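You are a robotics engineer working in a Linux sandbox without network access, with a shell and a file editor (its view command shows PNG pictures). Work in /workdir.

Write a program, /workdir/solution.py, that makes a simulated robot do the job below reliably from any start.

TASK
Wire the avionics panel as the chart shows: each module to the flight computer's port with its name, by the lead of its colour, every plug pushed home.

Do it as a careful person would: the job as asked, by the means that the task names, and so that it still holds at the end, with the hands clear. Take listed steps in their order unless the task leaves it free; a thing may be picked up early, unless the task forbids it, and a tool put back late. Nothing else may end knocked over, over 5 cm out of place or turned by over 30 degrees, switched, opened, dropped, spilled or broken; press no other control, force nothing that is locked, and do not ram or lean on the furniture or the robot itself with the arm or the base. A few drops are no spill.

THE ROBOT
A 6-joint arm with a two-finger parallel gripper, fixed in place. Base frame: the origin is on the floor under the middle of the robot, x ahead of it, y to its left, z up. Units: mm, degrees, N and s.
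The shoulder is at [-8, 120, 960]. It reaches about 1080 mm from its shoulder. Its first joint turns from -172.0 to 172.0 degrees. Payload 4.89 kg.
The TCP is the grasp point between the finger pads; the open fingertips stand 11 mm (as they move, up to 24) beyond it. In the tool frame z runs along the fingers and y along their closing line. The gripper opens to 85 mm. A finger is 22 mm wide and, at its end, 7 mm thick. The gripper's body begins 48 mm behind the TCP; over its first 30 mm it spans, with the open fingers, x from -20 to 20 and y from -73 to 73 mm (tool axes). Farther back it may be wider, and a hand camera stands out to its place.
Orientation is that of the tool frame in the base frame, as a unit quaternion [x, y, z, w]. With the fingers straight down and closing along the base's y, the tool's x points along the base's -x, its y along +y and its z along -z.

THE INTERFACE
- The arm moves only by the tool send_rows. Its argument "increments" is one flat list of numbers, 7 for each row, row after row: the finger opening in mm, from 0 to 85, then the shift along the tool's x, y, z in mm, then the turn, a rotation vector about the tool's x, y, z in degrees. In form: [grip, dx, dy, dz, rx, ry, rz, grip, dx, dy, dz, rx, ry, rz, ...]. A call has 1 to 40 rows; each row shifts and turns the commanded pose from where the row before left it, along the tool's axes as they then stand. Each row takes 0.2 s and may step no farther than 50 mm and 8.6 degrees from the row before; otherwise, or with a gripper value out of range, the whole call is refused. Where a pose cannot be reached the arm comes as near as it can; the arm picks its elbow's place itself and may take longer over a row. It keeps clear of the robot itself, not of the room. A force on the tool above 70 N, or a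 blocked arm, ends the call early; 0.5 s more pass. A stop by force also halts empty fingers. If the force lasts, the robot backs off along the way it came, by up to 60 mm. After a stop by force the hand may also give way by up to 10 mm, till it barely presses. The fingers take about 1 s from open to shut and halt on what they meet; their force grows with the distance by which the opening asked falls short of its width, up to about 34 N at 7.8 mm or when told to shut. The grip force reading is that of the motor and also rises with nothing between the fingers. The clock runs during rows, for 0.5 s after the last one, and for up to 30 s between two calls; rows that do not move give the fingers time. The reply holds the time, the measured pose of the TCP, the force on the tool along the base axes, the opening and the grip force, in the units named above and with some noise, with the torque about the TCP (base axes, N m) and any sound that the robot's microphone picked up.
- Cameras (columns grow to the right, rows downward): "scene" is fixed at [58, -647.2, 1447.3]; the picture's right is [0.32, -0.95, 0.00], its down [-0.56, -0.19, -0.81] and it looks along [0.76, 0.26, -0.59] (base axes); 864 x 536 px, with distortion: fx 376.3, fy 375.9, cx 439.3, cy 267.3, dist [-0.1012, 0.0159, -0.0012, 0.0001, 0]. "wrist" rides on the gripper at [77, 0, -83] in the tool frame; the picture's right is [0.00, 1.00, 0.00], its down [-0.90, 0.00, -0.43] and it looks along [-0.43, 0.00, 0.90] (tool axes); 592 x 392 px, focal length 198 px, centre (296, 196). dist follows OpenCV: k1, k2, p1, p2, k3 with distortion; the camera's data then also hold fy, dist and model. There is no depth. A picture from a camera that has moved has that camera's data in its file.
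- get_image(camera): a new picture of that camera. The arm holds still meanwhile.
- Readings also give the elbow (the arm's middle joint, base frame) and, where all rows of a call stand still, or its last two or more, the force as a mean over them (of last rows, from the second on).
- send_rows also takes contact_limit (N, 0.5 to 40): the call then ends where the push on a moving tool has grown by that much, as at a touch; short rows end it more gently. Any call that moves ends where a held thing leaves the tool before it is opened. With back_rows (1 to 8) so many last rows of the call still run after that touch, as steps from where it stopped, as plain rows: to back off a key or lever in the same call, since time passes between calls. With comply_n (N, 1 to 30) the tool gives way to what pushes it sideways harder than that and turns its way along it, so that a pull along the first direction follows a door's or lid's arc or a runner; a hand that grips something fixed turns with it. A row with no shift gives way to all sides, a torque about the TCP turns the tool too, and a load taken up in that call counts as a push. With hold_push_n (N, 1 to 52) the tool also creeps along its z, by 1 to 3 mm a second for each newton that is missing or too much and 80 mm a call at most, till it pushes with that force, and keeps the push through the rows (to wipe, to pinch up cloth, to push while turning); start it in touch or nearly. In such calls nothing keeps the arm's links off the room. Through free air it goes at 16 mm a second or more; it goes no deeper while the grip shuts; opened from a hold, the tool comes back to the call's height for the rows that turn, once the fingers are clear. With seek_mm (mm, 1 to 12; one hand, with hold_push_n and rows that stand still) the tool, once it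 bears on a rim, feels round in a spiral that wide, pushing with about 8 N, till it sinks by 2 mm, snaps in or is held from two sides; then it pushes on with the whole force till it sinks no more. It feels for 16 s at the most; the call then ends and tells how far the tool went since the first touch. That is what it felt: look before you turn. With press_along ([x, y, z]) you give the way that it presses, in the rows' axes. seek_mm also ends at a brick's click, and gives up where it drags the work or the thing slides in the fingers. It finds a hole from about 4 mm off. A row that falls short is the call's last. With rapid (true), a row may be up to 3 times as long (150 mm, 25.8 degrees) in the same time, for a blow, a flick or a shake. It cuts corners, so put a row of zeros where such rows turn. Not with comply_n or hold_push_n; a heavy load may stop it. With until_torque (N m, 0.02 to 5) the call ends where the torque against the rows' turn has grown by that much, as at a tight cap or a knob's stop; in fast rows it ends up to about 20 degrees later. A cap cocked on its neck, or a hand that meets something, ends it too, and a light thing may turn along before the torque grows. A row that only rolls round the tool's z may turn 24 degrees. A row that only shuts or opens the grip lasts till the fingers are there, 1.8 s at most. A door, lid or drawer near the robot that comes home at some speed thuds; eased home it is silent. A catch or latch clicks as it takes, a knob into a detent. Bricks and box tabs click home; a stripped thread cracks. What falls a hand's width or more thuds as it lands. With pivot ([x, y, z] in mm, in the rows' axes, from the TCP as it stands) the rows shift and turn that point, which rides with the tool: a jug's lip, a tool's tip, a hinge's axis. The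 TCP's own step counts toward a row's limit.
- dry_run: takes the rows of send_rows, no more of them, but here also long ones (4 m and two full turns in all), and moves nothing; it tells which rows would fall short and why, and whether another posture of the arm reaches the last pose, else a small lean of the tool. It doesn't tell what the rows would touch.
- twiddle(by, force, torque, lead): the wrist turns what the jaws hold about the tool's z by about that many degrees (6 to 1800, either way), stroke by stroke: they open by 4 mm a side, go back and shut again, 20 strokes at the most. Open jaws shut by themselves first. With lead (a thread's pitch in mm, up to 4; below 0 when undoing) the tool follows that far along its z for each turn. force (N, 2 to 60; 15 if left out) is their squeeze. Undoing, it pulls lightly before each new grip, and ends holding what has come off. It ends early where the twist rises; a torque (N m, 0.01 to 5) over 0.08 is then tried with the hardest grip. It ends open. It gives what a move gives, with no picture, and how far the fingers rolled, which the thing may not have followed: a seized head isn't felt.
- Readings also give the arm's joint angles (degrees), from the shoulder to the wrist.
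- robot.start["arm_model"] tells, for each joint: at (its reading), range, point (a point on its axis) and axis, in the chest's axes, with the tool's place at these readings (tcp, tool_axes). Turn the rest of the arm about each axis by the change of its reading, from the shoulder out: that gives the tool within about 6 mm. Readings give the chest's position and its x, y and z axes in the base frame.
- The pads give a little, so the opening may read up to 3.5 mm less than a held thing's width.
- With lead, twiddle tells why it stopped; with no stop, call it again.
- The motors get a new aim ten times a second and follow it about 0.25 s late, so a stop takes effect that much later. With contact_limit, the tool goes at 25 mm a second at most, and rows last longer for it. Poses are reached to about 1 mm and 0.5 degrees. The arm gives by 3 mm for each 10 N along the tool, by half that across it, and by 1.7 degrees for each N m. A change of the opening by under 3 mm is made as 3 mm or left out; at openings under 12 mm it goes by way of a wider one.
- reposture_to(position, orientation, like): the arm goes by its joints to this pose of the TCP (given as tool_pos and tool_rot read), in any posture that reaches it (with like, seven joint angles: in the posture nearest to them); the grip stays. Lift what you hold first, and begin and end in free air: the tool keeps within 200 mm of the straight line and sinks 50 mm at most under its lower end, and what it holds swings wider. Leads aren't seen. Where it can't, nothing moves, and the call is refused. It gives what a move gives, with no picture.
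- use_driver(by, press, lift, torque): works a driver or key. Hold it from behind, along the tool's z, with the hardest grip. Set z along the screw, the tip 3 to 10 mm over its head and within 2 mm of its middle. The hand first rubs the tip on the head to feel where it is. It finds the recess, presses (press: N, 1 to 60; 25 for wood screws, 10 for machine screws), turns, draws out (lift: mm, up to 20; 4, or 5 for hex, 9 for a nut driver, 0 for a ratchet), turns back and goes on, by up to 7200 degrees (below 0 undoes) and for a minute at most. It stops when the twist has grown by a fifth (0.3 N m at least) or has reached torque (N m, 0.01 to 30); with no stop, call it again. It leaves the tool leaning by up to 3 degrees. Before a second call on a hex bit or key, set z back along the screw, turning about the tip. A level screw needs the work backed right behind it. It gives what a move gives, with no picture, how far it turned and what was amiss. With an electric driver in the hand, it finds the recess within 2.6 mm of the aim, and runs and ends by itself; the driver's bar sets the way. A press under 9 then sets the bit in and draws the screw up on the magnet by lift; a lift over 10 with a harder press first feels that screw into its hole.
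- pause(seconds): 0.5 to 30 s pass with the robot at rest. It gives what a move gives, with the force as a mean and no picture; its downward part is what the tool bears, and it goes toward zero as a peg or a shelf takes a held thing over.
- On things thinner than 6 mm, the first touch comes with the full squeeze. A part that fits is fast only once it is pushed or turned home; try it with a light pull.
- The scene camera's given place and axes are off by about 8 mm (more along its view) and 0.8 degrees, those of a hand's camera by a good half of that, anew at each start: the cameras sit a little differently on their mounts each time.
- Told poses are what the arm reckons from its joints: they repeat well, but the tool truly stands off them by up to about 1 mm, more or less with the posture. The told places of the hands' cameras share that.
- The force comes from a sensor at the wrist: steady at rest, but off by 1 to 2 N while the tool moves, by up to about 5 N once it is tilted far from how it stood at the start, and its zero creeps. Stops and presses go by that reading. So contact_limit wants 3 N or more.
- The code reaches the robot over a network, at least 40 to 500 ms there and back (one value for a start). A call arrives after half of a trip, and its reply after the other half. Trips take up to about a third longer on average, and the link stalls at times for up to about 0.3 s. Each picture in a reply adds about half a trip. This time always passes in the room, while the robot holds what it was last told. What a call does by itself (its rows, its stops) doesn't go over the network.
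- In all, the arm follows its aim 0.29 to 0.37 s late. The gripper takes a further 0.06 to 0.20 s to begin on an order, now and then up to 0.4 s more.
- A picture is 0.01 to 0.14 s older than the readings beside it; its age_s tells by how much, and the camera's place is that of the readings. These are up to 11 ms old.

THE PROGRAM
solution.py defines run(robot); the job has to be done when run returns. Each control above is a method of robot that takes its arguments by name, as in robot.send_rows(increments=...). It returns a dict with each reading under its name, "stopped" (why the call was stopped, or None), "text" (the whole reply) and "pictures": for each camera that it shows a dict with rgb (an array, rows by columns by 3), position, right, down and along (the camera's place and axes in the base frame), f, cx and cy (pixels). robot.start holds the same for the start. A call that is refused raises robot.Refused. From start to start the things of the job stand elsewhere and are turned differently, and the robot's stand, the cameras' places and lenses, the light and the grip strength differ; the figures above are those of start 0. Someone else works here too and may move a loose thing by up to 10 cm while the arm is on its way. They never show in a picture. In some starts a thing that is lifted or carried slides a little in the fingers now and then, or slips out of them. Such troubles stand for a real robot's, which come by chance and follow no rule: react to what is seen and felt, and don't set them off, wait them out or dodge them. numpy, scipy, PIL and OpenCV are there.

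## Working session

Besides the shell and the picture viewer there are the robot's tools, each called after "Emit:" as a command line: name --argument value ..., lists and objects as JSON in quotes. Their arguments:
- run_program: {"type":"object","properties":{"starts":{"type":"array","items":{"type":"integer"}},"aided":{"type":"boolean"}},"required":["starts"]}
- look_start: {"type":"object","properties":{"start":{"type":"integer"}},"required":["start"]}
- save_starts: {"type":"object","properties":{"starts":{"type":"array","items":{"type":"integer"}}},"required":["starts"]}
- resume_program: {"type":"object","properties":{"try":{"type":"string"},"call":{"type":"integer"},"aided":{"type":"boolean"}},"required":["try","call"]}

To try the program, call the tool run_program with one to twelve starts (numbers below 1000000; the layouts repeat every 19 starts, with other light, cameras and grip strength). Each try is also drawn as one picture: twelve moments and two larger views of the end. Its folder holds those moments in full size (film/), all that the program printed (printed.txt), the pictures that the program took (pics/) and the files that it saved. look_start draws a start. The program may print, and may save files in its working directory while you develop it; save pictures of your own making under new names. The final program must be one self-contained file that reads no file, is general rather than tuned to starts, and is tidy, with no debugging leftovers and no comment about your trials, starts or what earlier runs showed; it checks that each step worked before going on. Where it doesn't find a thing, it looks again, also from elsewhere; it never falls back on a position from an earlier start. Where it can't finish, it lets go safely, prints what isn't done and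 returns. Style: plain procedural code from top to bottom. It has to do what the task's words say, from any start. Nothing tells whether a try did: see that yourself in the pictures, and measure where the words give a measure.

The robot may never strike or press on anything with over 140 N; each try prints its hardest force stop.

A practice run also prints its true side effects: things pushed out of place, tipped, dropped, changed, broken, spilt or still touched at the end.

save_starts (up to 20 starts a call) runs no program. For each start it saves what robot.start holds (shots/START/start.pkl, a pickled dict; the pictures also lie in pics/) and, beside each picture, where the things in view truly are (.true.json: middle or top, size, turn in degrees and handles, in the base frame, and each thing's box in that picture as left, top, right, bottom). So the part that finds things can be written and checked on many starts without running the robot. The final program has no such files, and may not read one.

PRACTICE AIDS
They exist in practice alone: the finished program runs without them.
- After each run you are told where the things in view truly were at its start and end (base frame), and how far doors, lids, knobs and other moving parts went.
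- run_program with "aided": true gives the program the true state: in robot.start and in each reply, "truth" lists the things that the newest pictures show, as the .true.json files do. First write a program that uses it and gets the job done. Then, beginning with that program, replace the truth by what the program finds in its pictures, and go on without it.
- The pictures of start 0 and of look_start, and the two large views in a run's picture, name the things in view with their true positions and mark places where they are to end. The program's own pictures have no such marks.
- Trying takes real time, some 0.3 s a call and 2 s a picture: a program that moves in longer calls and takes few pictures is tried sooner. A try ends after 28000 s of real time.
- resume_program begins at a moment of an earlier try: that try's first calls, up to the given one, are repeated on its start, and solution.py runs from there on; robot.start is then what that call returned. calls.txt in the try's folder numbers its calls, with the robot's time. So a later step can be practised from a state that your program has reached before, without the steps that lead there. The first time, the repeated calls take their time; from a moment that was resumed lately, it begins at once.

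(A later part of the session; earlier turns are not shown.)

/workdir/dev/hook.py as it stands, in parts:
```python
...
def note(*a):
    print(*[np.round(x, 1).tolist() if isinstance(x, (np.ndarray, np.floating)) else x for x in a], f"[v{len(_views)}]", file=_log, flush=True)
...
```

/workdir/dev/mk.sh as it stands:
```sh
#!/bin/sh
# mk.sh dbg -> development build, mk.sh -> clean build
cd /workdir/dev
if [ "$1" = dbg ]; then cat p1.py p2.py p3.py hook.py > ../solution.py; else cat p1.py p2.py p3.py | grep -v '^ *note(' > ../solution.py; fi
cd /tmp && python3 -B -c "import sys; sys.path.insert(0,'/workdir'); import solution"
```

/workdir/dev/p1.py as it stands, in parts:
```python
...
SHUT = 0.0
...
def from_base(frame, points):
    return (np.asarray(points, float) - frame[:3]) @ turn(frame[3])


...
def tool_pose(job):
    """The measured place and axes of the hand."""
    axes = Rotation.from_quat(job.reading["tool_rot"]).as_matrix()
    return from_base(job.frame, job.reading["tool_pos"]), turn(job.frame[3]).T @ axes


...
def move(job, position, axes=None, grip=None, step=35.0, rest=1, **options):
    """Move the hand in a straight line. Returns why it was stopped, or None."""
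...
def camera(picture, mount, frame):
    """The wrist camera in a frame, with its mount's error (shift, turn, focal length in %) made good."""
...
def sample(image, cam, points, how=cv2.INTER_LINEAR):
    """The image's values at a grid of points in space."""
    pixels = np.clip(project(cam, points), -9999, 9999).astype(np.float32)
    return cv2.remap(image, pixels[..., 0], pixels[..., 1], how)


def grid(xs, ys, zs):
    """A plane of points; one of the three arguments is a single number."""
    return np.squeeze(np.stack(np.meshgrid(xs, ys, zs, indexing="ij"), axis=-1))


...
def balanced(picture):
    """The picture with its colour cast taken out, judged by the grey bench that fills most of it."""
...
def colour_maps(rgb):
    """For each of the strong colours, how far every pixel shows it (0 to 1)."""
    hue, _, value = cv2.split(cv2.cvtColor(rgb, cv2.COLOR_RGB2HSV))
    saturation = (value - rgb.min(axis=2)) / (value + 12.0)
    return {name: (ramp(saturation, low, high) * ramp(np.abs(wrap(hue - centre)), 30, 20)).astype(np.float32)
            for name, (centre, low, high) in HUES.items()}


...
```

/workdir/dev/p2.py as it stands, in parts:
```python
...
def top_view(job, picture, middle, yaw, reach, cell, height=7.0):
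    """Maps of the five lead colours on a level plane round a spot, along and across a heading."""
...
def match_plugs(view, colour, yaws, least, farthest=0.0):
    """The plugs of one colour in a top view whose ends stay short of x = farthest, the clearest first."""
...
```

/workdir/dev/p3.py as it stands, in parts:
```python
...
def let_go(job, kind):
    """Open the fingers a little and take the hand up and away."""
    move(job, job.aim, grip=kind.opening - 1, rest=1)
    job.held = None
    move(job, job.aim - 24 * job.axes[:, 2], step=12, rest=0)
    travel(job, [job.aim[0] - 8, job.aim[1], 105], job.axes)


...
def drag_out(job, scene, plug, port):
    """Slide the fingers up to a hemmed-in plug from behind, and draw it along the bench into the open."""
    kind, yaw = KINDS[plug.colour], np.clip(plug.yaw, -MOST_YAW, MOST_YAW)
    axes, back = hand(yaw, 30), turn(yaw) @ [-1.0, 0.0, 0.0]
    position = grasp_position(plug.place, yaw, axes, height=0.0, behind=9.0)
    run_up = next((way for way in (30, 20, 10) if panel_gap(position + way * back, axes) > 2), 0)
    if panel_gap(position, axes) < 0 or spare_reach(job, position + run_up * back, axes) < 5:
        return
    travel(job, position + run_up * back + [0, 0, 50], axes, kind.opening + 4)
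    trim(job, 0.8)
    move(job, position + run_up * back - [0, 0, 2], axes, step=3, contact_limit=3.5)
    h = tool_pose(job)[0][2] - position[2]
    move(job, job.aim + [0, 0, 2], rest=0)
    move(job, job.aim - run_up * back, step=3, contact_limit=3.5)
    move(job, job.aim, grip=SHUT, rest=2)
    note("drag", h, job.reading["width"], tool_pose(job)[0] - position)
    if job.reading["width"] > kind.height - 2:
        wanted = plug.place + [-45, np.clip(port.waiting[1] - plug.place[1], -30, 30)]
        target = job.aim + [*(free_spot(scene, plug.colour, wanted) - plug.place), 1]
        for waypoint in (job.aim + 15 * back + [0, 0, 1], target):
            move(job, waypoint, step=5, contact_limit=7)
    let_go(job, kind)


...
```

```bash
cd /workdir && cat dev/hook.py dev/lg.py dev/lg2.py dev/v1.py dev/exp.py; ls runs/020_start65; cat runs/020_start65/printed.txt | head -80
```

```text
# ---- development hook
import pickle as _pickle, time as _time, traceback as _tb
_views = []
_log = open("log.txt", "w")
def note(*a):
    print(*[np.round(x, 1).tolist() if isinstance(x, (np.ndarray, np.floating)) else x for x in a], f"[v{len(_views)}]", file=_log, flush=True)
_look, _run = look, run
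def look(job):
    r = listen(job, job.robot.get_image(camera="wrist")); p = r["pictures"]["wrist"]
    import sys as _s
    _views.append(dict(picture=p, truth=r.get("truth"), frame=job.frame.copy(), mount=job.mount.copy(), who=_s._getframe(1).f_code.co_name,
                       reading={k: v for k, v in job.reading.items() if k not in ("pictures", "truth")}, held=getattr(job, "held", None)))
    return p
def run(robot):
    t0 = _time.time()
    try:
        _run(robot)
    finally:
        _pickle.dump(_views, open("out.pkl", "wb"))
        print("real", round(_time.time() - t0), "cpu", round(_time.process_time()))
def tool_force(job):
    """The force on the hand, as a mean where the reading has one."""
    return np.array(job.reading.get("mean force", job.reading["ft_force"])) @ turn(job.frame[3])
_listen = listen
def listen(job, reply):
    for l in reply["text"].splitlines():
        if l.startswith("heard") and "snap" not in l: note("!" + l)
    return _listen(job, reply)
import sys,re
# compact log: one line per step
for d in sys.argv[1:]:
    print('#',d); line=''
    for l in open(d+'/log.txt'):
        l=re.sub(r' \[v\d+\]$','',l.strip()) if not l.startswith('==') else l.strip()
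        l=l.replace(', ',',').replace('approach [0.0,0.0,0.0] False True','').replace('False','F').replace('True','T')
        l=re.sub(r'gap [1-9]\d+\.\d','',l); l=re.sub(r'filled \d+ ','',l)
        m=re.match(r'probe (\S+) (\S+) err (\S+) got \[([^,]+),.*',l)
        if m: l=f'p{m[1]}{"" if m[2]=="(0,0)" else m[2]}>{m[4]}'
        m=re.match(r'grip (\S+) \[.*,(\S+)\]',l)
        if m: l=f'w{m[1]} z{m[2]}'
        m=re.match(r'press (\S+) (\S+) \[.*,(\S+)\] \[([^,]+),.*\] (\w)',l)
        if m: l=f'P{m[1]}:{m[4]}'+('!snap' if m[5]=='T' else '')+(f'(z{m[3]})' if abs(float(m[3]))>1.5 else '')
        if l.startswith('seats'):
            s=eval(l[6:].replace('np.float64','')); l='seats %d '%len(s)+str([(y,p,a) for y,p,a in s if abs(a)>5 or p[0]<-2.4 or abs(p[1])>3.5])
        if l.startswith(('==','seats','panel')): print(line) if line else 0; line=l
        else: line+=' '+l.strip()
    print(line)
import sys,subprocess,re
# only unusual steps
for d in sys.argv[1:]:
    out=subprocess.run(['python3','lg.py',d],capture_output=True,text=True).stdout.splitlines()
    for l in out:
        if l.startswith('panel') and 'frame' in l: continue
        l=re.sub(r'P-?\d+:-?0\.[0-6]\b ?','',l); l=re.sub(r' t \d+\.\d','',l); l=re.sub(r'\.0\b','',l)
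        if re.fullmatch(r'== \w+ -?\d+  \S+ -?\d+ \[v\d+\] +(gap \S+ )?w\S+ z[0-2](\.\d)? p\S+ home \S+ T',l) or l.strip()=='seats 10 []': continue
        print(l[:230])
import pickle,sys,numpy as np,cv2
from p1 import *
# ortho montage of survey pairs
from collections import namedtuple
V=pickle.load(open(sys.argv[1]+'/out.pkl','rb'))
S=[i for i,v in enumerate(V) if v['who']=='survey']
pairs=[(S[i],S[i+1]) for i in range(0,len(S)-1,2)]
if len(sys.argv)>2: pairs=[p for p in pairs if p[0] in map(int,sys.argv[2:])]
ims=[]
c=1.7 if len(pairs)>4 else .9
for a,b in pairs:
    parts=[]; a0=a
    if V[a]['reading']['tool_pos'][1]<V[b]['reading']['tool_pos'][1]: a,b=b,a
    for i,ys in ((a,np.arange(330,-20,-c)),(b,np.arange(-20,-420,-c))):
        v=V[i]; cam=camera(v['picture'],v['mount'],v['frame'])
        parts.append(sample(v['picture']['rgb'],cam,grid(np.arange(25,-280,-c),ys,5.),cv2.INTER_CUBIC))
    im=np.hstack(parts)[...,::-1].copy(); cv2.putText(im,str(a0),(5,im.shape[0]-8),0,.6,(0,255,255),2); ims.append(im)
n=4 if len(pairs)>4 else 2
while len(ims)%n: ims.append(ims[0]*0)
cv2.imwrite('/tmp/m1.png',np.vstack([np.hstack(ims[i:i+n]) for i in range(0,len(ims),n)]))

# ---- resume harness
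class _Done(Exception): pass
def _run(robot):
    import pickle
    V = pickle.load(open(EXP_FROM + "/out.pkl", "rb"))
    robot.start["arm_model"] = pickle.load(open("/workdir/shots/0/start.pkl", "rb"))["arm_model"]
    job = new_job(robot)
    job.mount = V[-1]["mount"]; set_frame(job, V[-1]["frame"])
    global wire_one
    _w, n = wire_one, [0]
    def wire_one(*a):
        if n[0] >= EXP_STEPS: raise _Done
        n[0] += 1; _w(*a)
    try: wire_panel(job)
    except _Done: pass
calls.txt
film
film.png
log.txt
out.pkl
pics
printed.txt
solution.py
All five leads are wired and all ten plugs are home.
real 716 cpu 37
```

View /workdir/start0/pics/000_scene.png

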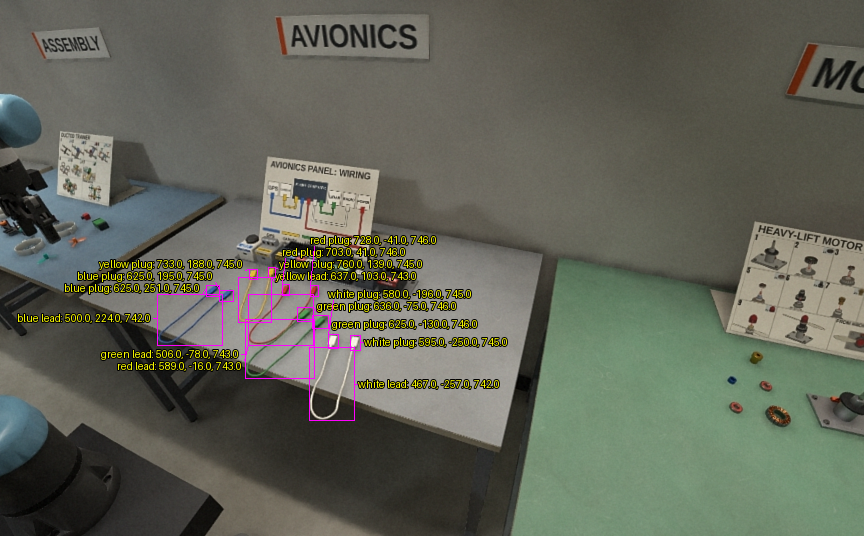

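```bash
cd /workdir/dev && python3 - <<'P'
s=open('p3.py').read()
old='''    h = tool_pose(job)[0][2] - position[2]
    move(job, job.aim + [0, 0, 2], rest=0)
    move(job, job.aim - run_up * back, step=3, contact_limit=3.5)
    move(job, job.aim, grip=SHUT, rest=2)
    note("drag", h, job.reading["width"], tool_pose(job)[0] - position)
    if job.reading["width"] > kind.height - 2:
'''
new='''    note("drag from", tool_pose(job)[0][2] - position[2])
    if tool_pose(job)[0][2] - position[2] > 9:
        let_go(job, kind)
        return
    move(job, job.aim + [0, 0, 2], rest=0)
    move(job, job.aim - run_up * back, step=3, contact_limit=3.5)
    move(job, job.aim, grip=SHUT, rest=2)
    note("drag", job.reading["width"], tool_pose(job)[0] - position)
    if job.reading["width"] > kind.height - 2:
'''
assert old in s
open('p3.py','w').write(s.replace(old,new))
s=open('lg2.py').read()
s=s.replace(r"home \S+ T',l)", r"home \S+ T d \S+',l)")
open('lg2.py','w').write(s)
P
sh mk.sh dbg; for s in 76 77 78 79 80 82 83 86 87 88 89 91 92; do echo -n "$s:$((s%19)) "; done
```

```text
76:0 77:1 78:2 79:3 80:4 82:6 83:7 86:10 87:11 88:12 89:13 91:15 92:16 
```

Emit:
run_program --starts '[76,77,78,79,80,82,83]'

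```text
start 76: the program ran to its end; ended at 678 s after 376 calls; force stops 0; side effects: none; picture: runs/025_start76/film.png
truly, at the start (base frame, mm): blue lead middle [500.0, 224.0, 742.0]; blue plug middle [625.0, 251.0, 745.0], turned -91.0 degrees; blue plug middle [625.0, 195.0, 745.0], turned -91.0 degrees; yellow lead middle [637.0, 103.0, 743.0]; yellow plug middle [733.0, 188.0, 745.0], turned -61.0 degrees; yellow plug middle [760.0, 139.0, 745.0], turned -61.0 degrees; green lead middle [506.0, -78.0, 743.0]; green plug middle [636.0, -75.0, 746.0], turned -101.0 degrees; green plug middle [625.0, -130.0, 746.0], turned -101.0 degrees; white lead middle [467.0, -257.0, 742.0]; white plug middle [580.0, -196.0, 745.0], turned -74.0 degrees; white plug middle [595.0, -250.0, 745.0], turned -74.0 degrees; red lead middle [589.0, -16.0, 743.0]; red plug middle [703.0, 41.0, 746.0], turned -73.0 degrees; red plug middle [728.0, -41.0, 746.0], turned -73.0 degrees
truly, at the end (base frame, mm): blue lead middle [651.0, 172.0, 774.0]; blue plug middle [770.0, 254.0, 774.0], turned -90.0 degrees; blue plug middle [770.0, 74.0, 774.0], turned -90.0 degrees; yellow lead middle [654.0, 165.0, 763.0]; yellow plug middle [770.0, 178.0, 774.0], turned -90.0 degrees; yellow plug middle [770.0, 110.0, 774.0], turned -90.0 degrees; green lead middle [647.0, -74.0, 756.0]; green plug middle [772.0, -34.0, 774.0], turned -90.0 degrees; green plug middle [772.0, -102.0, 774.0], turned -90.0 degrees; white lead middle [652.0, -88.0, 759.0]; white plug middle [770.0, 2.0, 774.0], turned -90.0 degrees; white plug middle [769.0, -178.0, 774.0], turned -90.0 degrees; red lead middle [666.0, -102.0, 760.0]; red plug middle [770.0, 38.0, 774.0], turned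 -90.0 degrees; red plug middle [770.0, -254.0, 774.0], turned -90.0 degrees; wiring chart middle [974.0, 81.0, 873.0], turned -89.0 degrees
All five leads are wired and all ten plugs are home.
real 726 cpu 36

start 77: the program ran to its end; ended at 748 s after 391 calls; force stops 0; side effects: none; picture: runs/025_start77/film.png
truly, at the start (base frame, mm): blue lead middle [576.0, 302.0, 743.0]; blue plug middle [701.0, 277.0, 745.0], turned -114.0 degrees; blue plug middle [678.0, 226.0, 745.0], turned -114.0 degrees; yellow lead middle [622.0, 168.0, 742.0]; yellow plug middle [743.0, 220.0, 745.0], turned -91.0 degrees; yellow plug middle [742.0, 164.0, 745.0], turned -91.0 degrees; green lead middle [546.0, -34.0, 743.0]; green plug middle [676.0, -28.0, 746.0], turned -100.0 degrees; green plug middle [666.0, -83.0, 746.0], turned -100.0 degrees; white lead middle [587.0, -254.0, 743.0]; white plug middle [713.0, -230.0, 745.0], turned -92.0 degrees; white plug middle [711.0, -286.0, 745.0], turned -92.0 degrees; red lead middle [628.0, -37.0, 747.0]; red plug middle [753.0, 11.0, 746.0], turned -89.0 degrees; red plug middle [754.0, -75.0, 746.0], turned -89.0 degrees
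truly, at the end (base frame, mm): blue lead middle [652.0, 163.0, 758.0]; blue plug middle [769.0, 255.0, 774.0], turned -90.0 degrees; blue plug middle [770.0, 74.0, 774.0], turned -90.0 degrees; yellow lead middle [651.0, 118.0, 757.0]; yellow plug middle [769.0, 178.0, 774.0], turned -90.0 degrees; yellow plug middle [769.0, 111.0, 774.0], turned -90.0 degrees; green lead middle [614.0, -14.0, 749.0]; green plug middle [772.0, -34.0, 774.0], turned -90.0 degrees; green plug middle [667.0, -85.0, 746.0], turned -95.0 degrees; white lead middle [653.0, -89.0, 758.0]; white plug middle [770.0, 2.0, 774.0], turned -90.0 degrees; white plug middle [770.0, -178.0, 774.0], turned -90.0 degrees; red lead middle [666.0, -108.0, 762.0]; red plug middle [770.0, 38.0, 774.0], turned -90.0 degrees; red plug middle [770.0, -254.0, 774.0], turned -90.0 degrees
Not done: the green lead is not known to be home in the LIDAR module.
real 730 cpu 58

start 78: the program ran to its end; ended at 754 s after 390 calls; force stops 0; side effects: none; picture: runs/025_start78/film.png
truly, at the start (base frame, mm): blue lead middle [733.0, 334.0, 743.0]; blue plug middle [834.0, 412.0, 745.0], turned -65.0 degrees; blue plug middle [858.0, 361.0, 745.0], turned -65.0 degrees; yellow lead middle [614.0, 249.0, 743.0]; yellow plug middle [739.0, 276.0, 745.0], turned -87.0 degrees; yellow plug middle [738.0, 221.0, 745.0], turned -90.0 degrees; green lead middle [668.0, 26.0, 743.0]; green plug middle [796.0, 52.0, 746.0], turned -91.0 degrees; green plug middle [795.0, -4.0, 746.0], turned -91.0 degrees; white lead middle [706.0, -191.0, 743.0]; white plug middle [815.0, -125.0, 745.0], turned -72.0 degrees; white plug middle [833.0, -178.0, 745.0], turned -72.0 degrees; red lead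 middle [684.0, 152.0, 743.0]; red plug middle [816.0, 180.0, 746.0], turned -96.0 degrees; red plug middle [806.0, 95.0, 746.0], turned -96.0 degrees
truly, at the end (base frame, mm): blue lead middle [752.0, 313.0, 760.0]; blue plug middle [869.0, 405.0, 774.0], turned -90.0 degrees; blue plug middle [869.0, 224.0, 774.0], turned -90.0 degrees; yellow lead middle [746.0, 292.0, 757.0]; yellow plug middle [869.0, 329.0, 774.0], turned -90.0 degrees; yellow plug middle [869.0, 261.0, 774.0], turned -90.0 degrees; green lead middle [747.0, 78.0, 755.0]; green plug middle [871.0, 116.0, 774.0], turned -90.0 degrees; green plug middle [872.0, 48.0, 774.0], turned -90.0 degrees; white lead middle [752.0, 61.0, 759.0]; white plug middle [869.0, 153.0, 774.0], turned -90.0 degrees; white plug middle [870.0, -27.0, 774.0], turned -90.0 degrees; red lead middle [766.0, 44.0, 760.0]; red plug middle [870.0, 188.0, 774.0], turned -90.0 degrees; red plug middle [870.0, -104.0, 774.0], turned -90.0 degrees; wiring chart middle [1100.0, 183.0, 873.0], turned -98.0 degrees
All five leads are wired and all ten plugs are home.
real 788 cpu 39

start 79: the program ran to its end; ended at 816 s after 357 calls; force stops 0; side effects: none; picture: runs/025_start79/film.png
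truly, at the start (base frame, mm): blue lead middle [635.0, 353.0, 743.0]; blue plug middle [762.0, 340.0, 745.0], turned -109.0 degrees; blue plug middle [745.0, 287.0, 745.0], turned -109.0 degrees; yellow lead middle [717.0, 253.0, 743.0]; yellow plug middle [847.0, 266.0, 745.0], turned -103.0 degrees; yellow plug middle [834.0, 211.0, 745.0], turned -103.0 degrees; green lead middle [674.0, -137.0, 743.0]; green plug middle [793.0, -98.0, 746.0], turned -76.0 degrees; green plug middle [806.0, -152.0, 746.0], turned -76.0 degrees; white lead middle [597.0, -203.0, 742.0]; white plug middle [720.0, -168.0, 745.0], turned -87.0 degrees; white plug middle [723.0, -224.0, 745.0], turned -87.0 degrees; red lead middle [689.0, 64.0, 743.0]; red plug middle [824.0, 62.0, 746.0], turned -109.0 degrees; red plug middle [796.0, -19.0, 746.0], turned -109.0 degrees
truly, at the end (base frame, mm): blue lead middle [751.0, 215.0, 774.0]; blue plug middle [869.0, 305.0, 774.0], turned -90.0 degrees; blue plug middle [869.0, 124.0, 774.0], turned -90.0 degrees; yellow lead middle [752.0, 200.0, 761.0]; yellow plug middle [869.0, 228.0, 774.0], turned -90.0 degrees; yellow plug middle [869.0, 160.0, 774.0], turned -90.0 degrees; green lead middle [747.0, -11.0, 756.0]; green plug middle [872.0, 16.0, 774.0], turned -90.0 degrees; green plug middle [872.0, -52.0, 774.0], turned -90.0 degrees; white lead middle [752.0, -38.0, 759.0]; white plug middle [870.0, 52.0, 774.0], turned -90.0 degrees; white plug middle [870.0, -128.0, 774.0], turned -90.0 degrees; red lead middle [765.0, -56.0, 760.0]; red plug middle [870.0, 88.0, 774.0], turned -90.0 degrees; red plug middle [870.0, -204.0, 774.0], turned -90.0 degrees; wiring chart middle [1115.0, 118.0, 873.0], turned -86.0 degrees
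All five leads are wired and all ten plugs are home.
real 755 cpu 35

start 80: the program ran to its end; ended at 827 s after 376 calls; force stops 0; side effects: none; picture: runs/025_start80/film.png
truly, at the start (base frame, mm): blue lead middle [447.0, 382.0, 742.0]; blue plug middle [571.0, 412.0, 745.0], turned -89.0 degrees; blue plug middle [572.0, 356.0, 745.0], turned -89.0 degrees; yellow lead middle [564.0, 227.0, 743.0]; yellow plug middle [669.0, 301.0, 745.0], turned -65.0 degrees; yellow plug middle [688.0, 252.0, 745.0], turned -67.0 degrees; green lead middle [546.0, -81.0, 743.0]; green plug middle [651.0, -3.0, 746.0], turned -67.0 degrees; green plug middle [671.0, -55.0, 746.0], turned -63.0 degrees; white lead middle [469.0, -181.0, 743.0]; white plug middle [536.0, -78.0, 745.0], turned -52.0 degrees; white plug middle [595.0, -126.0, 745.0], turned -55.0 degrees; red lead middle [550.0, 170.0, 744.0]; red plug middle [675.0, 197.0, 746.0], turned -95.0 degrees; red plug middle [682.0, 124.0, 746.0], turned -92.0 degrees
truly, at the end (base frame, mm): blue lead middle [603.0, 313.0, 757.0]; blue plug middle [720.0, 404.0, 774.0], turned -90.0 degrees; blue plug middle [720.0, 224.0, 774.0], turned -90.0 degrees; yellow lead middle [619.0, 242.0, 757.0]; yellow plug middle [720.0, 328.0, 774.0], turned -90.0 degrees; yellow plug middle [720.0, 260.0, 774.0], turned -90.0 degrees; green lead middle [597.0, 81.0, 755.0]; green plug middle [722.0, 116.0, 774.0], turned -90.0 degrees; green plug middle [722.0, 48.0, 774.0], turned -90.0 degrees; white lead middle [602.0, 61.0, 758.0]; white plug middle [720.0, 152.0, 774.0], turned -90.0 degrees; white plug middle [720.0, -28.0, 774.0], turned -90.0 degrees; red lead middle [623.0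, 59.0, 758.0]; red plug middle [720.0, 188.0, 774.0], turned -90.0 degrees; red plug middle [720.0, -104.0, 774.0], turned -90.0 degrees; wiring chart middle [959.0, 38.0, 873.0], turned -96.0 degrees
All five leads are wired and all ten plugs are home.
real 788 cpu 37

start 82: the program ran to its end; ended at 644 s after 356 calls; force stops 0; side effects: none; picture: runs/025_start82/film.png
truly, at the start (base frame, mm): blue lead middle [541.0, 316.0, 742.0]; blue plug middle [664.0, 348.0, 745.0], turned -88.0 degrees; blue plug middle [666.0, 292.0, 745.0], turned -88.0 degrees; yellow lead middle [632.0, 254.0, 743.0]; yellow plug middle [761.0, 269.0, 745.0], turned -101.0 degrees; yellow plug middle [750.0, 214.0, 745.0], turned -101.0 degrees; green lead middle [660.0, -54.0, 743.0]; green plug middle [785.0, -44.0, 746.0], turned -92.0 degrees; green plug middle [784.0, -100.0, 746.0], turned -92.0 degrees; white lead middle [544.0, -176.0, 742.0]; white plug middle [644.0, -96.0, 745.0], turned -64.0 degrees; white plug middle [668.0, -147.0, 745.0], turned -64.0 degrees; red lead middle [613.0, 109.0, 743.0]; red plug middle [748.0, 115.0, 746.0], turned -106.0 degrees; red plug middle [725.0, 33.0, 746.0], turned -106.0 degrees
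truly, at the end (base frame, mm): blue lead middle [702.0, 263.0, 760.0]; blue plug middle [819.0, 355.0, 774.0], turned -90.0 degrees; blue plug middle [819.0, 175.0, 774.0], turned -90.0 degrees; yellow lead middle [697.0, 235.0, 757.0]; yellow plug middle [819.0, 279.0, 774.0], turned -90.0 degrees; yellow plug middle [819.0, 211.0, 774.0], turned -90.0 degrees; green lead middle [697.0, 36.0, 756.0]; green plug middle [821.0, 66.0, 774.0], turned -90.0 degrees; green plug middle [822.0, -2.0, 774.0], turned -90.0 degrees; white lead middle [702.0, 12.0, 759.0]; white plug middle [819.0, 103.0, 774.0], turned -90.0 degrees; white plug middle [820.0, -77.0, 774.0], turned -90.0 degrees; red lead middle [715.0, -6.0, 760.0]; red plug middle [820.0, 138.0, 774.0], turned -90.0 degrees; red plug middle [820.0, -154.0, 774.0], turned -90.0 degrees; wiring chart middle [1044.0, 33.0, 873.0], turned -94.0 degrees
All five leads are wired and all ten plugs are home.
real 696 cpu 35

start 83: the program ran to its end; ended at 688 s after 356 calls; force stops 0; side effects: none; picture: runs/025_start83/film.png
truly, at the start (base frame, mm): blue lead middle [683.0, 423.0, 743.0]; blue plug middle [807.0, 391.0, 745.0], turned -117.0 degrees; blue plug middle [782.0, 341.0, 745.0], turned -117.0 degrees; yellow lead middle [720.0, 186.0, 743.0]; yellow plug middle [821.0, 265.0, 745.0], turned -64.0 degrees; yellow plug middle [845.0, 215.0, 745.0], turned -64.0 degrees; green lead middle [714.0, -48.0, 743.0]; green plug middle [843.0, -39.0, 746.0], turned -98.0 degrees; green plug middle [836.0, -94.0, 746.0], turned -99.0 degrees; white lead middle [571.0, -121.0, 742.0]; white plug middle [694.0, -90.0, 745.0], turned -90.0 degrees; white plug middle [697.0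, -144.0, 745.0], turned -88.0 degrees; red lead middle [676.0, 82.0, 743.0]; red plug middle [807.0, 114.0, 746.0], turned -95.0 degrees; red plug middle [800.0, 28.0, 746.0], turned -95.0 degrees
truly, at the end (base frame, mm): blue lead middle [752.0, 263.0, 760.0]; blue plug middle [869.0, 355.0, 774.0], turned -90.0 degrees; blue plug middle [869.0, 175.0, 774.0], turned -90.0 degrees; yellow lead middle [746.0, 247.0, 757.0]; yellow plug middle [869.0, 279.0, 774.0], turned -90.0 degrees; yellow plug middle [869.0, 210.0, 774.0], turned -90.0 degrees; green lead middle [747.0, 27.0, 756.0]; green plug middle [871.0, 67.0, 774.0], turned -90.0 degrees; green plug middle [872.0, -1.0, 774.0], turned -90.0 degrees; white lead middle [752.0, 11.0, 759.0]; white plug middle [869.0, 103.0, 774.0], turned -90.0 degrees; white plug middle [870.0, -78.0, 774.0], turned -90.0 degrees; red lead middle [765.0, -7.0, 760.0]; red plug middle [870.0, 138.0, 774.0], turned -90.0 degrees; red plug middle [870.0, -154.0, 774.0], turned -90.0 degrees; wiring chart middle [1107.0, 30.0, 873.0], turned -96.0 degrees
All five leads are wired and all ten plugs are home.
real 701 cpu 35
```

```bash
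cd /workdir/dev && python3 lg2.py ../runs/025_start*; python3 lg.py ../runs/025_start77; python3 v1.py ../runs/025_start77
```

```text
# ../runs/025_start76
== red -292 move [-55,-81] 20 [v26]  w13.2 z1.5
# ../runs/025_start77
== green -140  [-15,-59] -130 [v32]
== green -140  [-15,-59] -130 [v35]
== green -140  [-15,-59] -130 [v38]
== green -140  [-15,-59] -130 [v41]
== green -140  [-15,-59] -130 [v44]
== green -140  [-15,-59] -130 [v47]
== green -140  [-15,-59] -130 [v50]
== green -140  [-15,-59] -130 [v53]
== green -140  [-15,-59] -130 [v56]
== green -140  [-15,-59] -130 [v59]
== blind [-140] [v68]
== blind [-140] [v70]
seats 9 [(-72, [-2.8, -3.8], -6)] 
seats 9 [(-72, [-2.8, -3.8], -6)]
# ../runs/025_start78
== yellow 140 move [-145,88] 0 [v14] approach [0.7,-10,0] T T w17.2 z6.3
== yellow 72  [-139,26] -30 [v17] approach [-8.2,15.1,0] T T blocked stop 11.1
== yellow 72  [-135,22] -30 [v20] approach [10,17.3,0] T T w17.2 z4.7 p1.5>5 home 9 T d 0.1
== red -292  [-77,-93] 0 [v44]  w12.8 z3.4 p3.6>5.3 home 9.5 T d -0.2
seats 10 [(-72, [-2.8, -3], -4)] 
seats 10 [(-72, [-2.8, -3], -4), (-140, [-2.8, -0.8], 0)]
# ../runs/025_start79
== red -292  [-89,-105] -20 [v38] approach [3.4,9.4,0] T T w12.9 z2.2 p2.8>5.1 home 9.6 T d 1.1
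seats 10 [(-72, [-2.8, -2.2], -4)] 
# ../runs/025_start80
== red -292 move [-51,-65] 0 [v26]  w13.3 z2.2
seats 10 [(-72, [-2.8, -2.2], -4)] P216:0.7 P72:0.7 P0:0.7 P-36:0.8 P-140:0.7 P-292:0.7
seats 10 [(-72, [-2.8, -2.2], -4)]
# ../runs/025_start82
seats 10 [(-72, [-2.8, -2.2], -4)] 
# ../runs/025_start83
# ../runs/025_start77
panel 54 [774.0,36.0,734.0,0.0] frame [778.2,39.1,738.7,0.0] [4.1,2.9,1.4,-0.4,-0.1,-0.3,0.3]
== red 0  [-31.0,-29.0] 0 t 31.7 [v11]  w13.3 z2.6 p3.1>5.4 home 9.9 T d -0.5
== yellow 72  [-41.0,126.0] 0 t 77.5 [v14]  w17.3 z2.3 p2.3>5.0 home 9.0 T d -0.5
== yellow 140  [-41.0,180.0] 0 t 123.3 [v17]  w17.3 z2.4 p2.4>5.0 home 9.0 T d -0.8
== blue 36  [-105.0,190.0] -20 t 169.0 [v20]  w16.9 z2.4 p1.7>5.0 home 9.2 T d -0.8
== blue 216  [-75.0,234.0] 40 t 218.7 [v23]  w16.9 z1.9 p2.4>5.0 home 9.5 T d -0.8
== green -72  [-111.0,-65.0] -10 t 264.0 [v26]  w15.8 z2.2 p2.0>8.5 home 13.3 T d -0.8
== white -36  [-71.0,-267.0] 0 t 309.8 [v29]  w17.3 z2.3 p1.5>5.0 home 9.2 T d -1.0
== green -140  [-15.0,-59.0] -130 t 363.6 [v32]
== green -140  [-15.0,-59.0] -130 t 377.6 [v35]
== green -140  [-15.0,-59.0] -130 t 391.7 [v38]
== green -140  [-15.0,-59.0] -130 t 405.8 [v41]
== green -140  [-15.0,-59.0] -130 t 419.8 [v44]
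== green -140  [-15.0,-59.0] -130 t 433.8 [v47]
== green -140  [-15.0,-59.0] -130 t 447.7 [v50]
== green -140  [-15.0,-59.0] -130 t 462.2 [v53]
== green -140  [-15.0,-59.0] -130 t 476.5 [v56]
== green -140  [-15.0,-59.0] -130 t 490.6 [v59]
== white -216  [-71.0,-317.0] -50 t 504.7 [v62]  w17.3 z2.1 p1.5>4.9 home 9.3 T d -1.0
== red -292  [-29.0,-113.0] 0 t 553.6 [v65]  w13.3 z2.6 p3.2>5.6 home 9.6 T d -0.9
== blind [-140] t 604.9 [v68]
== blind [-140] t 611.7 [v70]
seats 9 [(-72, [-2.8, -3.8], -6.0)] P216:0.4 P140:0.4 P72:0.4 P36:0.3 P0:0.5 P-36:0.3 P-72:0.5 P-216:0.4 P-292:0.4
seats 9 [(-72, [-2.8, -3.8], -6.0)]
```

View /tmp/m1.png

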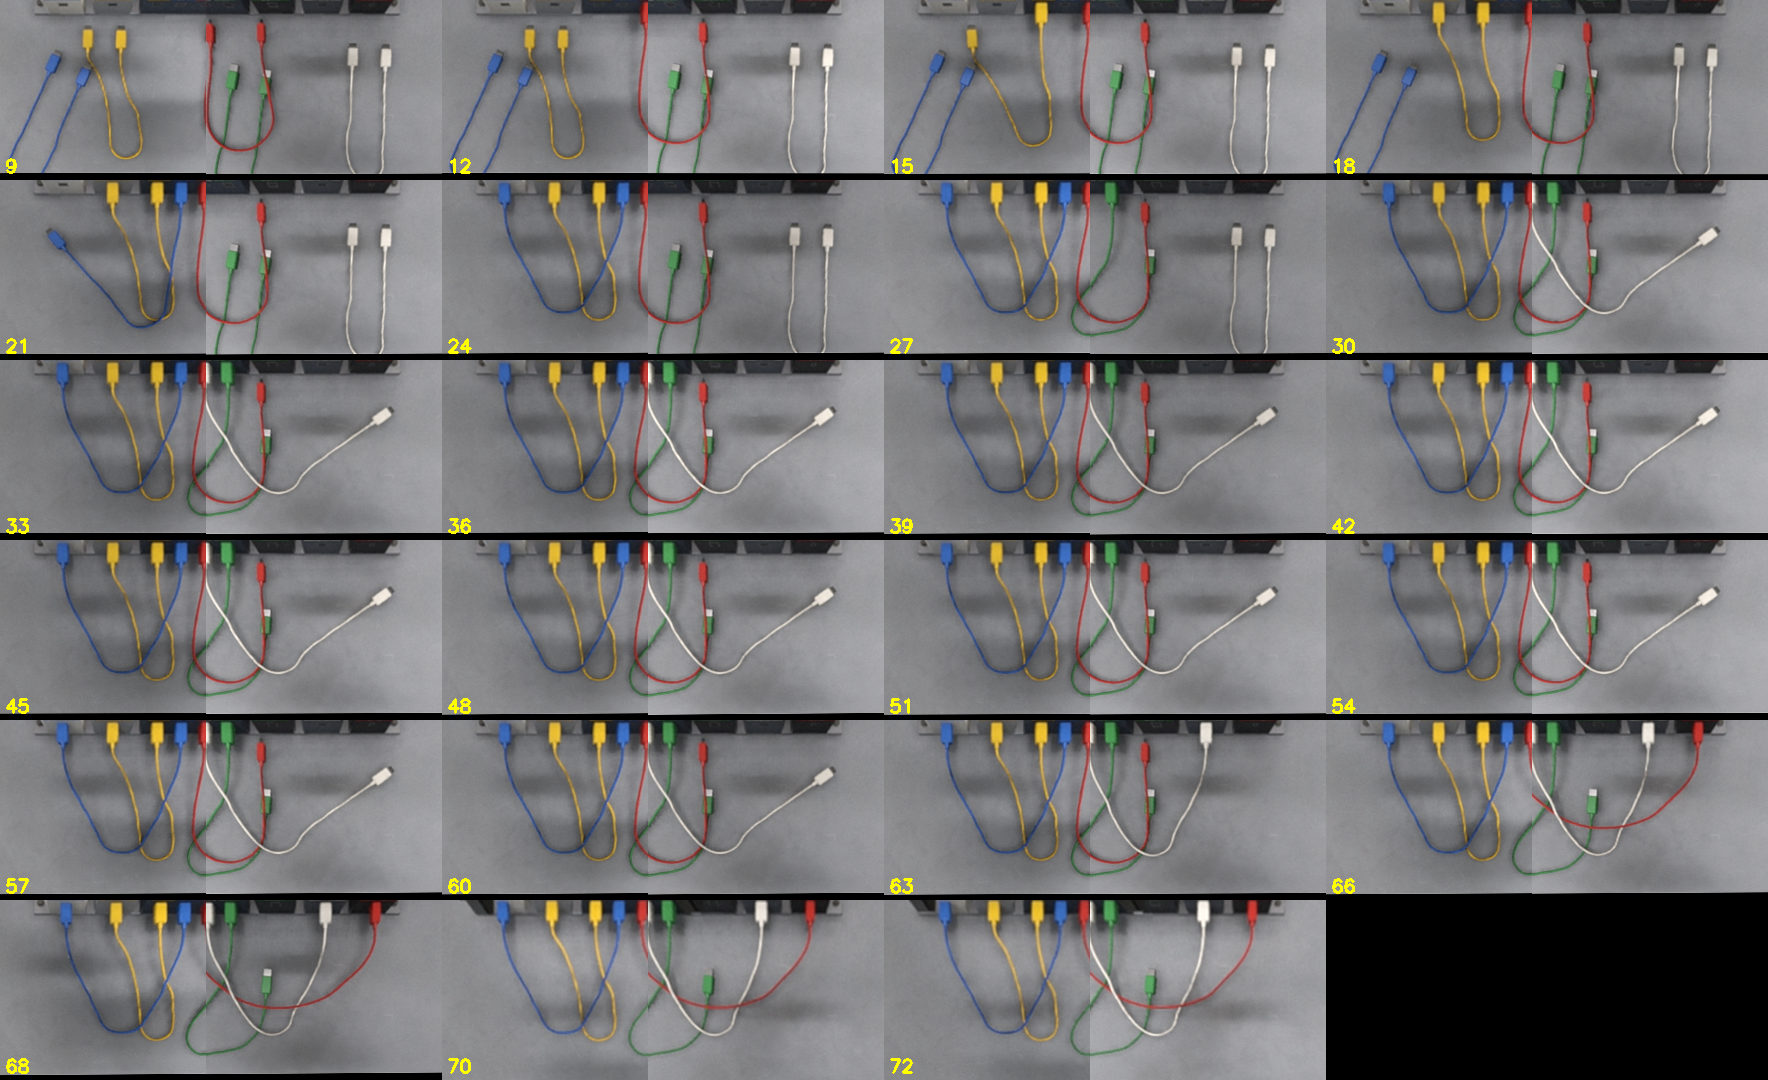

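```bash
cd /workdir/dev && cat > s1.py <<'P'
import pickle,sys,numpy as np,cv2
from types import SimpleNamespace
exec(open('p1.py').read()+open('p2.py').read())
V=pickle.load(open(sys.argv[1]+'/out.pkl','rb'))
col=sys.argv[2]
ims=[]
for i in map(int,sys.argv[3:]):
    v=V[i]; job=SimpleNamespace(mount=v['mount'],frame=v['frame'])
    pos=from_base(v['frame'],v['reading']['tool_pos'])
    y=140 if pos[1]>0 else -215
    view=top_view(job,v['picture'],(pos[0]-50,y),0.,(150,250),2.)
    print(i,v['who'],np.round(pos),[(np.round(p.place).tolist(),p.yaw,round(float(p.score),2)) for p in match_plugs(view,col,np.arange(-180,180,10),0.2,3.)])
    cam=camera(v['picture'],v['mount'],v['frame'])
    g=grid(np.arange(20,-180,-.6),np.arange(-20,-200,-.6),7.)
    im=sample(v['picture']['rgb'],cam,g,cv2.INTER_CUBIC)[...,::-1]
    m=colour_maps(sample(balanced(v['picture']),cam,g))
    ims.append(np.vstack([im,(np.dstack([m['blue'],m['green'],m['red']])*255).astype(np.uint8)]))
cv2.imwrite('/tmp/m1.png',np.hstack(ims))
P
python3 s1.py ../runs/025_start77 green 24 25 27 28 30 31 33 34
```

```text
24 survey [-95. 140. 217.] [([-111.0, -64.0], np.float64(-10.0), 0.72), ([-253.0, -90.0], np.float64(160.0), 0.37), ([-151.0, -62.0], np.float64(-180.0), 0.37), ([-191.0, -44.0], np.float64(160.0), 0.35), ([-233.0, -42.0], np.float64(-20.0), 0.34), ([-185.0, -102.0], np.float64(160.0), 0.31), ([-213.0, -98.0], np.float64(160.0), 0.26), ([-271.0, -34.0], np.float64(-180.0), 0.21), ([-267.0, -100.0], np.float64(-170.0), 0.2), ([-205.0, -54.0], np.float64(-170.0), 0.2)]
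25 survey [ -95. -216.  216.] [([-111.0, -65.0], np.float64(-10.0), 0.82), ([-121.0, -121.0], np.float64(-10.0), 0.49), ([-149.0, -55.0], np.float64(160.0), 0.36), ([-253.0, -35.0], np.float64(160.0), 0.31), ([-189.0, -49.0], np.float64(160.0), 0.31), ([-251.0, -97.0], np.float64(160.0), 0.31), ([-161.0, -119.0], np.float64(-170.0), 0.3), ([-177.0, -107.0], np.float64(160.0), 0.29), ([-215.0, -113.0], np.float64(-20.0), 0.26), ([-203.0, -59.0], np.float64(-170.0), 0.24), ([-113.0, -107.0], np.float64(20.0), 0.23), ([-189.0, -119.0], np.float64(-170.0), 0.21)]
27 survey [ -95. -215.  217.] [([-15.0, -61.0], np.float64(-130.0), 0.44), ([-121.0, -123.0], np.float64(170.0), 0.38), ([-43.0, -63.0], np.float64(-170.0), 0.37), ([-169.0, -15.0], np.float64(150.0), 0.35), ([-137.0, -39.0], np.float64(160.0), 0.35), ([-77.0, -61.0], np.float64(-20.0), 0.34), ([-241.0, -35.0], np.float64(110.0), 0.33), ([-231.0, -9.0], np.float64(80.0), 0.28), ([-203.0, -1.0], np.float64(-10.0), 0.28), ([-229.0, -81.0], np.float64(-80.0), 0.27), ([-207.0, -97.0], np.float64(-40.0), 0.27), ([-63.0, -51.0], np.float64(10.0), 0.26), ([-193.0, 13.0], np.float64(20.0), 0.23), ([-139.0, -135.0], np.float64(-160.0), 0.22)]
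28 survey [-94. 140. 218.] [([-14.0, -90.0], np.float64(120.0), 0.44), ([-44.0, -86.0], np.float64(160.0), 0.4), ([-72.0, -86.0], np.float64(170.0), 0.36), ([-158.0, -12.0], np.float64(130.0), 0.36), ([-108.0, -68.0], np.float64(160.0), 0.34), ([-240.0, -30.0], np.float64(110.0), 0.33), ([-134.0, -48.0], np.float64(150.0), 0.33), ([-212.0, -86.0], np.float64(-50.0), 0.31), ([-198.0, 4.0], np.float64(-20.0), 0.29), ([-230.0, -4.0], np.float64(80.0), 0.27), ([-194.0, 18.0], np.float64(20.0), 0.2)]
30 survey [-94. 140. 217.] [([-14.0, -90.0], np.float64(120.0), 0.42), ([-48.0, -94.0], np.float64(-180.0), 0.38), ([-112.0, -54.0], np.float64(-30.0), 0.38), ([-72.0, -76.0], np.float64(150.0), 0.36), ([-240.0, -30.0], np.float64(110.0), 0.35), ([-158.0, -12.0], np.float64(130.0), 0.34), ([-208.0, -88.0], np.float64(-40.0), 0.31), ([-196.0, 4.0], np.float64(-20.0), 0.27), ([-230.0, -4.0], np.float64(80.0), 0.27), ([-110.0, -72.0], np.float64(-60.0), 0.24), ([-214.0, -102.0], np.float64(-70.0), 0.22)]
31 survey [ -95. -215.  217.] [([-15.0, -59.0], np.float64(-130.0), 0.45), ([-121.0, -123.0], np.float64(170.0), 0.39), ([-45.0, -63.0], np.float64(-170.0), 0.37), ([-125.0, -45.0], np.float64(-40.0), 0.36), ([-83.0, -59.0], np.float64(-180.0), 0.35), ([-169.0, -15.0], np.float64(150.0), 0.35), ([-241.0, -35.0], np.float64(110.0), 0.33), ([-231.0, -11.0], np.float64(80.0), 0.28), ([-203.0, -1.0], np.float64(-10.0), 0.27), ([-229.0, -81.0], np.float64(-80.0), 0.27), ([-205.0, -99.0], np.float64(-40.0), 0.27), ([-193.0, 13.0], np.float64(20.0), 0.22), ([-139.0, -135.0], np.float64(-160.0), 0.21)]
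33 survey [ -96. -215.  217.] [([-16.0, -59.0], np.float64(-130.0), 0.44), ([-122.0, -121.0], np.float64(170.0), 0.39), ([-44.0, -63.0], np.float64(-170.0), 0.37), ([-170.0, -15.0], np.float64(150.0), 0.36), ([-126.0, -45.0], np.float64(-40.0), 0.35), ([-84.0, -59.0], np.float64(-180.0), 0.34), ([-242.0, -33.0], np.float64(110.0), 0.32), ([-234.0, -13.0], np.float64(90.0), 0.29), ([-230.0, -79.0], np.float64(-80.0), 0.27), ([-204.0, -1.0], np.float64(-10.0), 0.26), ([-206.0, -99.0], np.float64(-40.0), 0.26), ([-136.0, -133.0], np.float64(-160.0), 0.23), ([-208.0, 15.0], np.float64(40.0), 0.22), ([-172.0, 3.0], np.float64(120.0), 0.2)]
34 survey [-95. 140. 217.] [([-15.0, -90.0], np.float64(120.0), 0.43), ([-47.0, -94.0], np.float64(-180.0), 0.39), ([-111.0, -54.0], np.float64(-30.0), 0.38), ([-73.0, -86.0], np.float64(170.0), 0.36), ([-165.0, -18.0], np.float64(150.0), 0.36), ([-241.0, -28.0], np.float64(110.0), 0.34), ([-207.0, -90.0], np.float64(-40.0), 0.3), ([-197.0, 4.0], np.float64(-20.0), 0.29), ([-233.0, -8.0], np.float64(90.0), 0.28), ([-81.0, -70.0], np.float64(140.0), 0.27), ([-115.0, -68.0], np.float64(-60.0), 0.24), ([-167.0, 0.0], np.float64(120.0), 0.24), ([-215.0, -102.0], np.float64(-70.0), 0.2)]
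```

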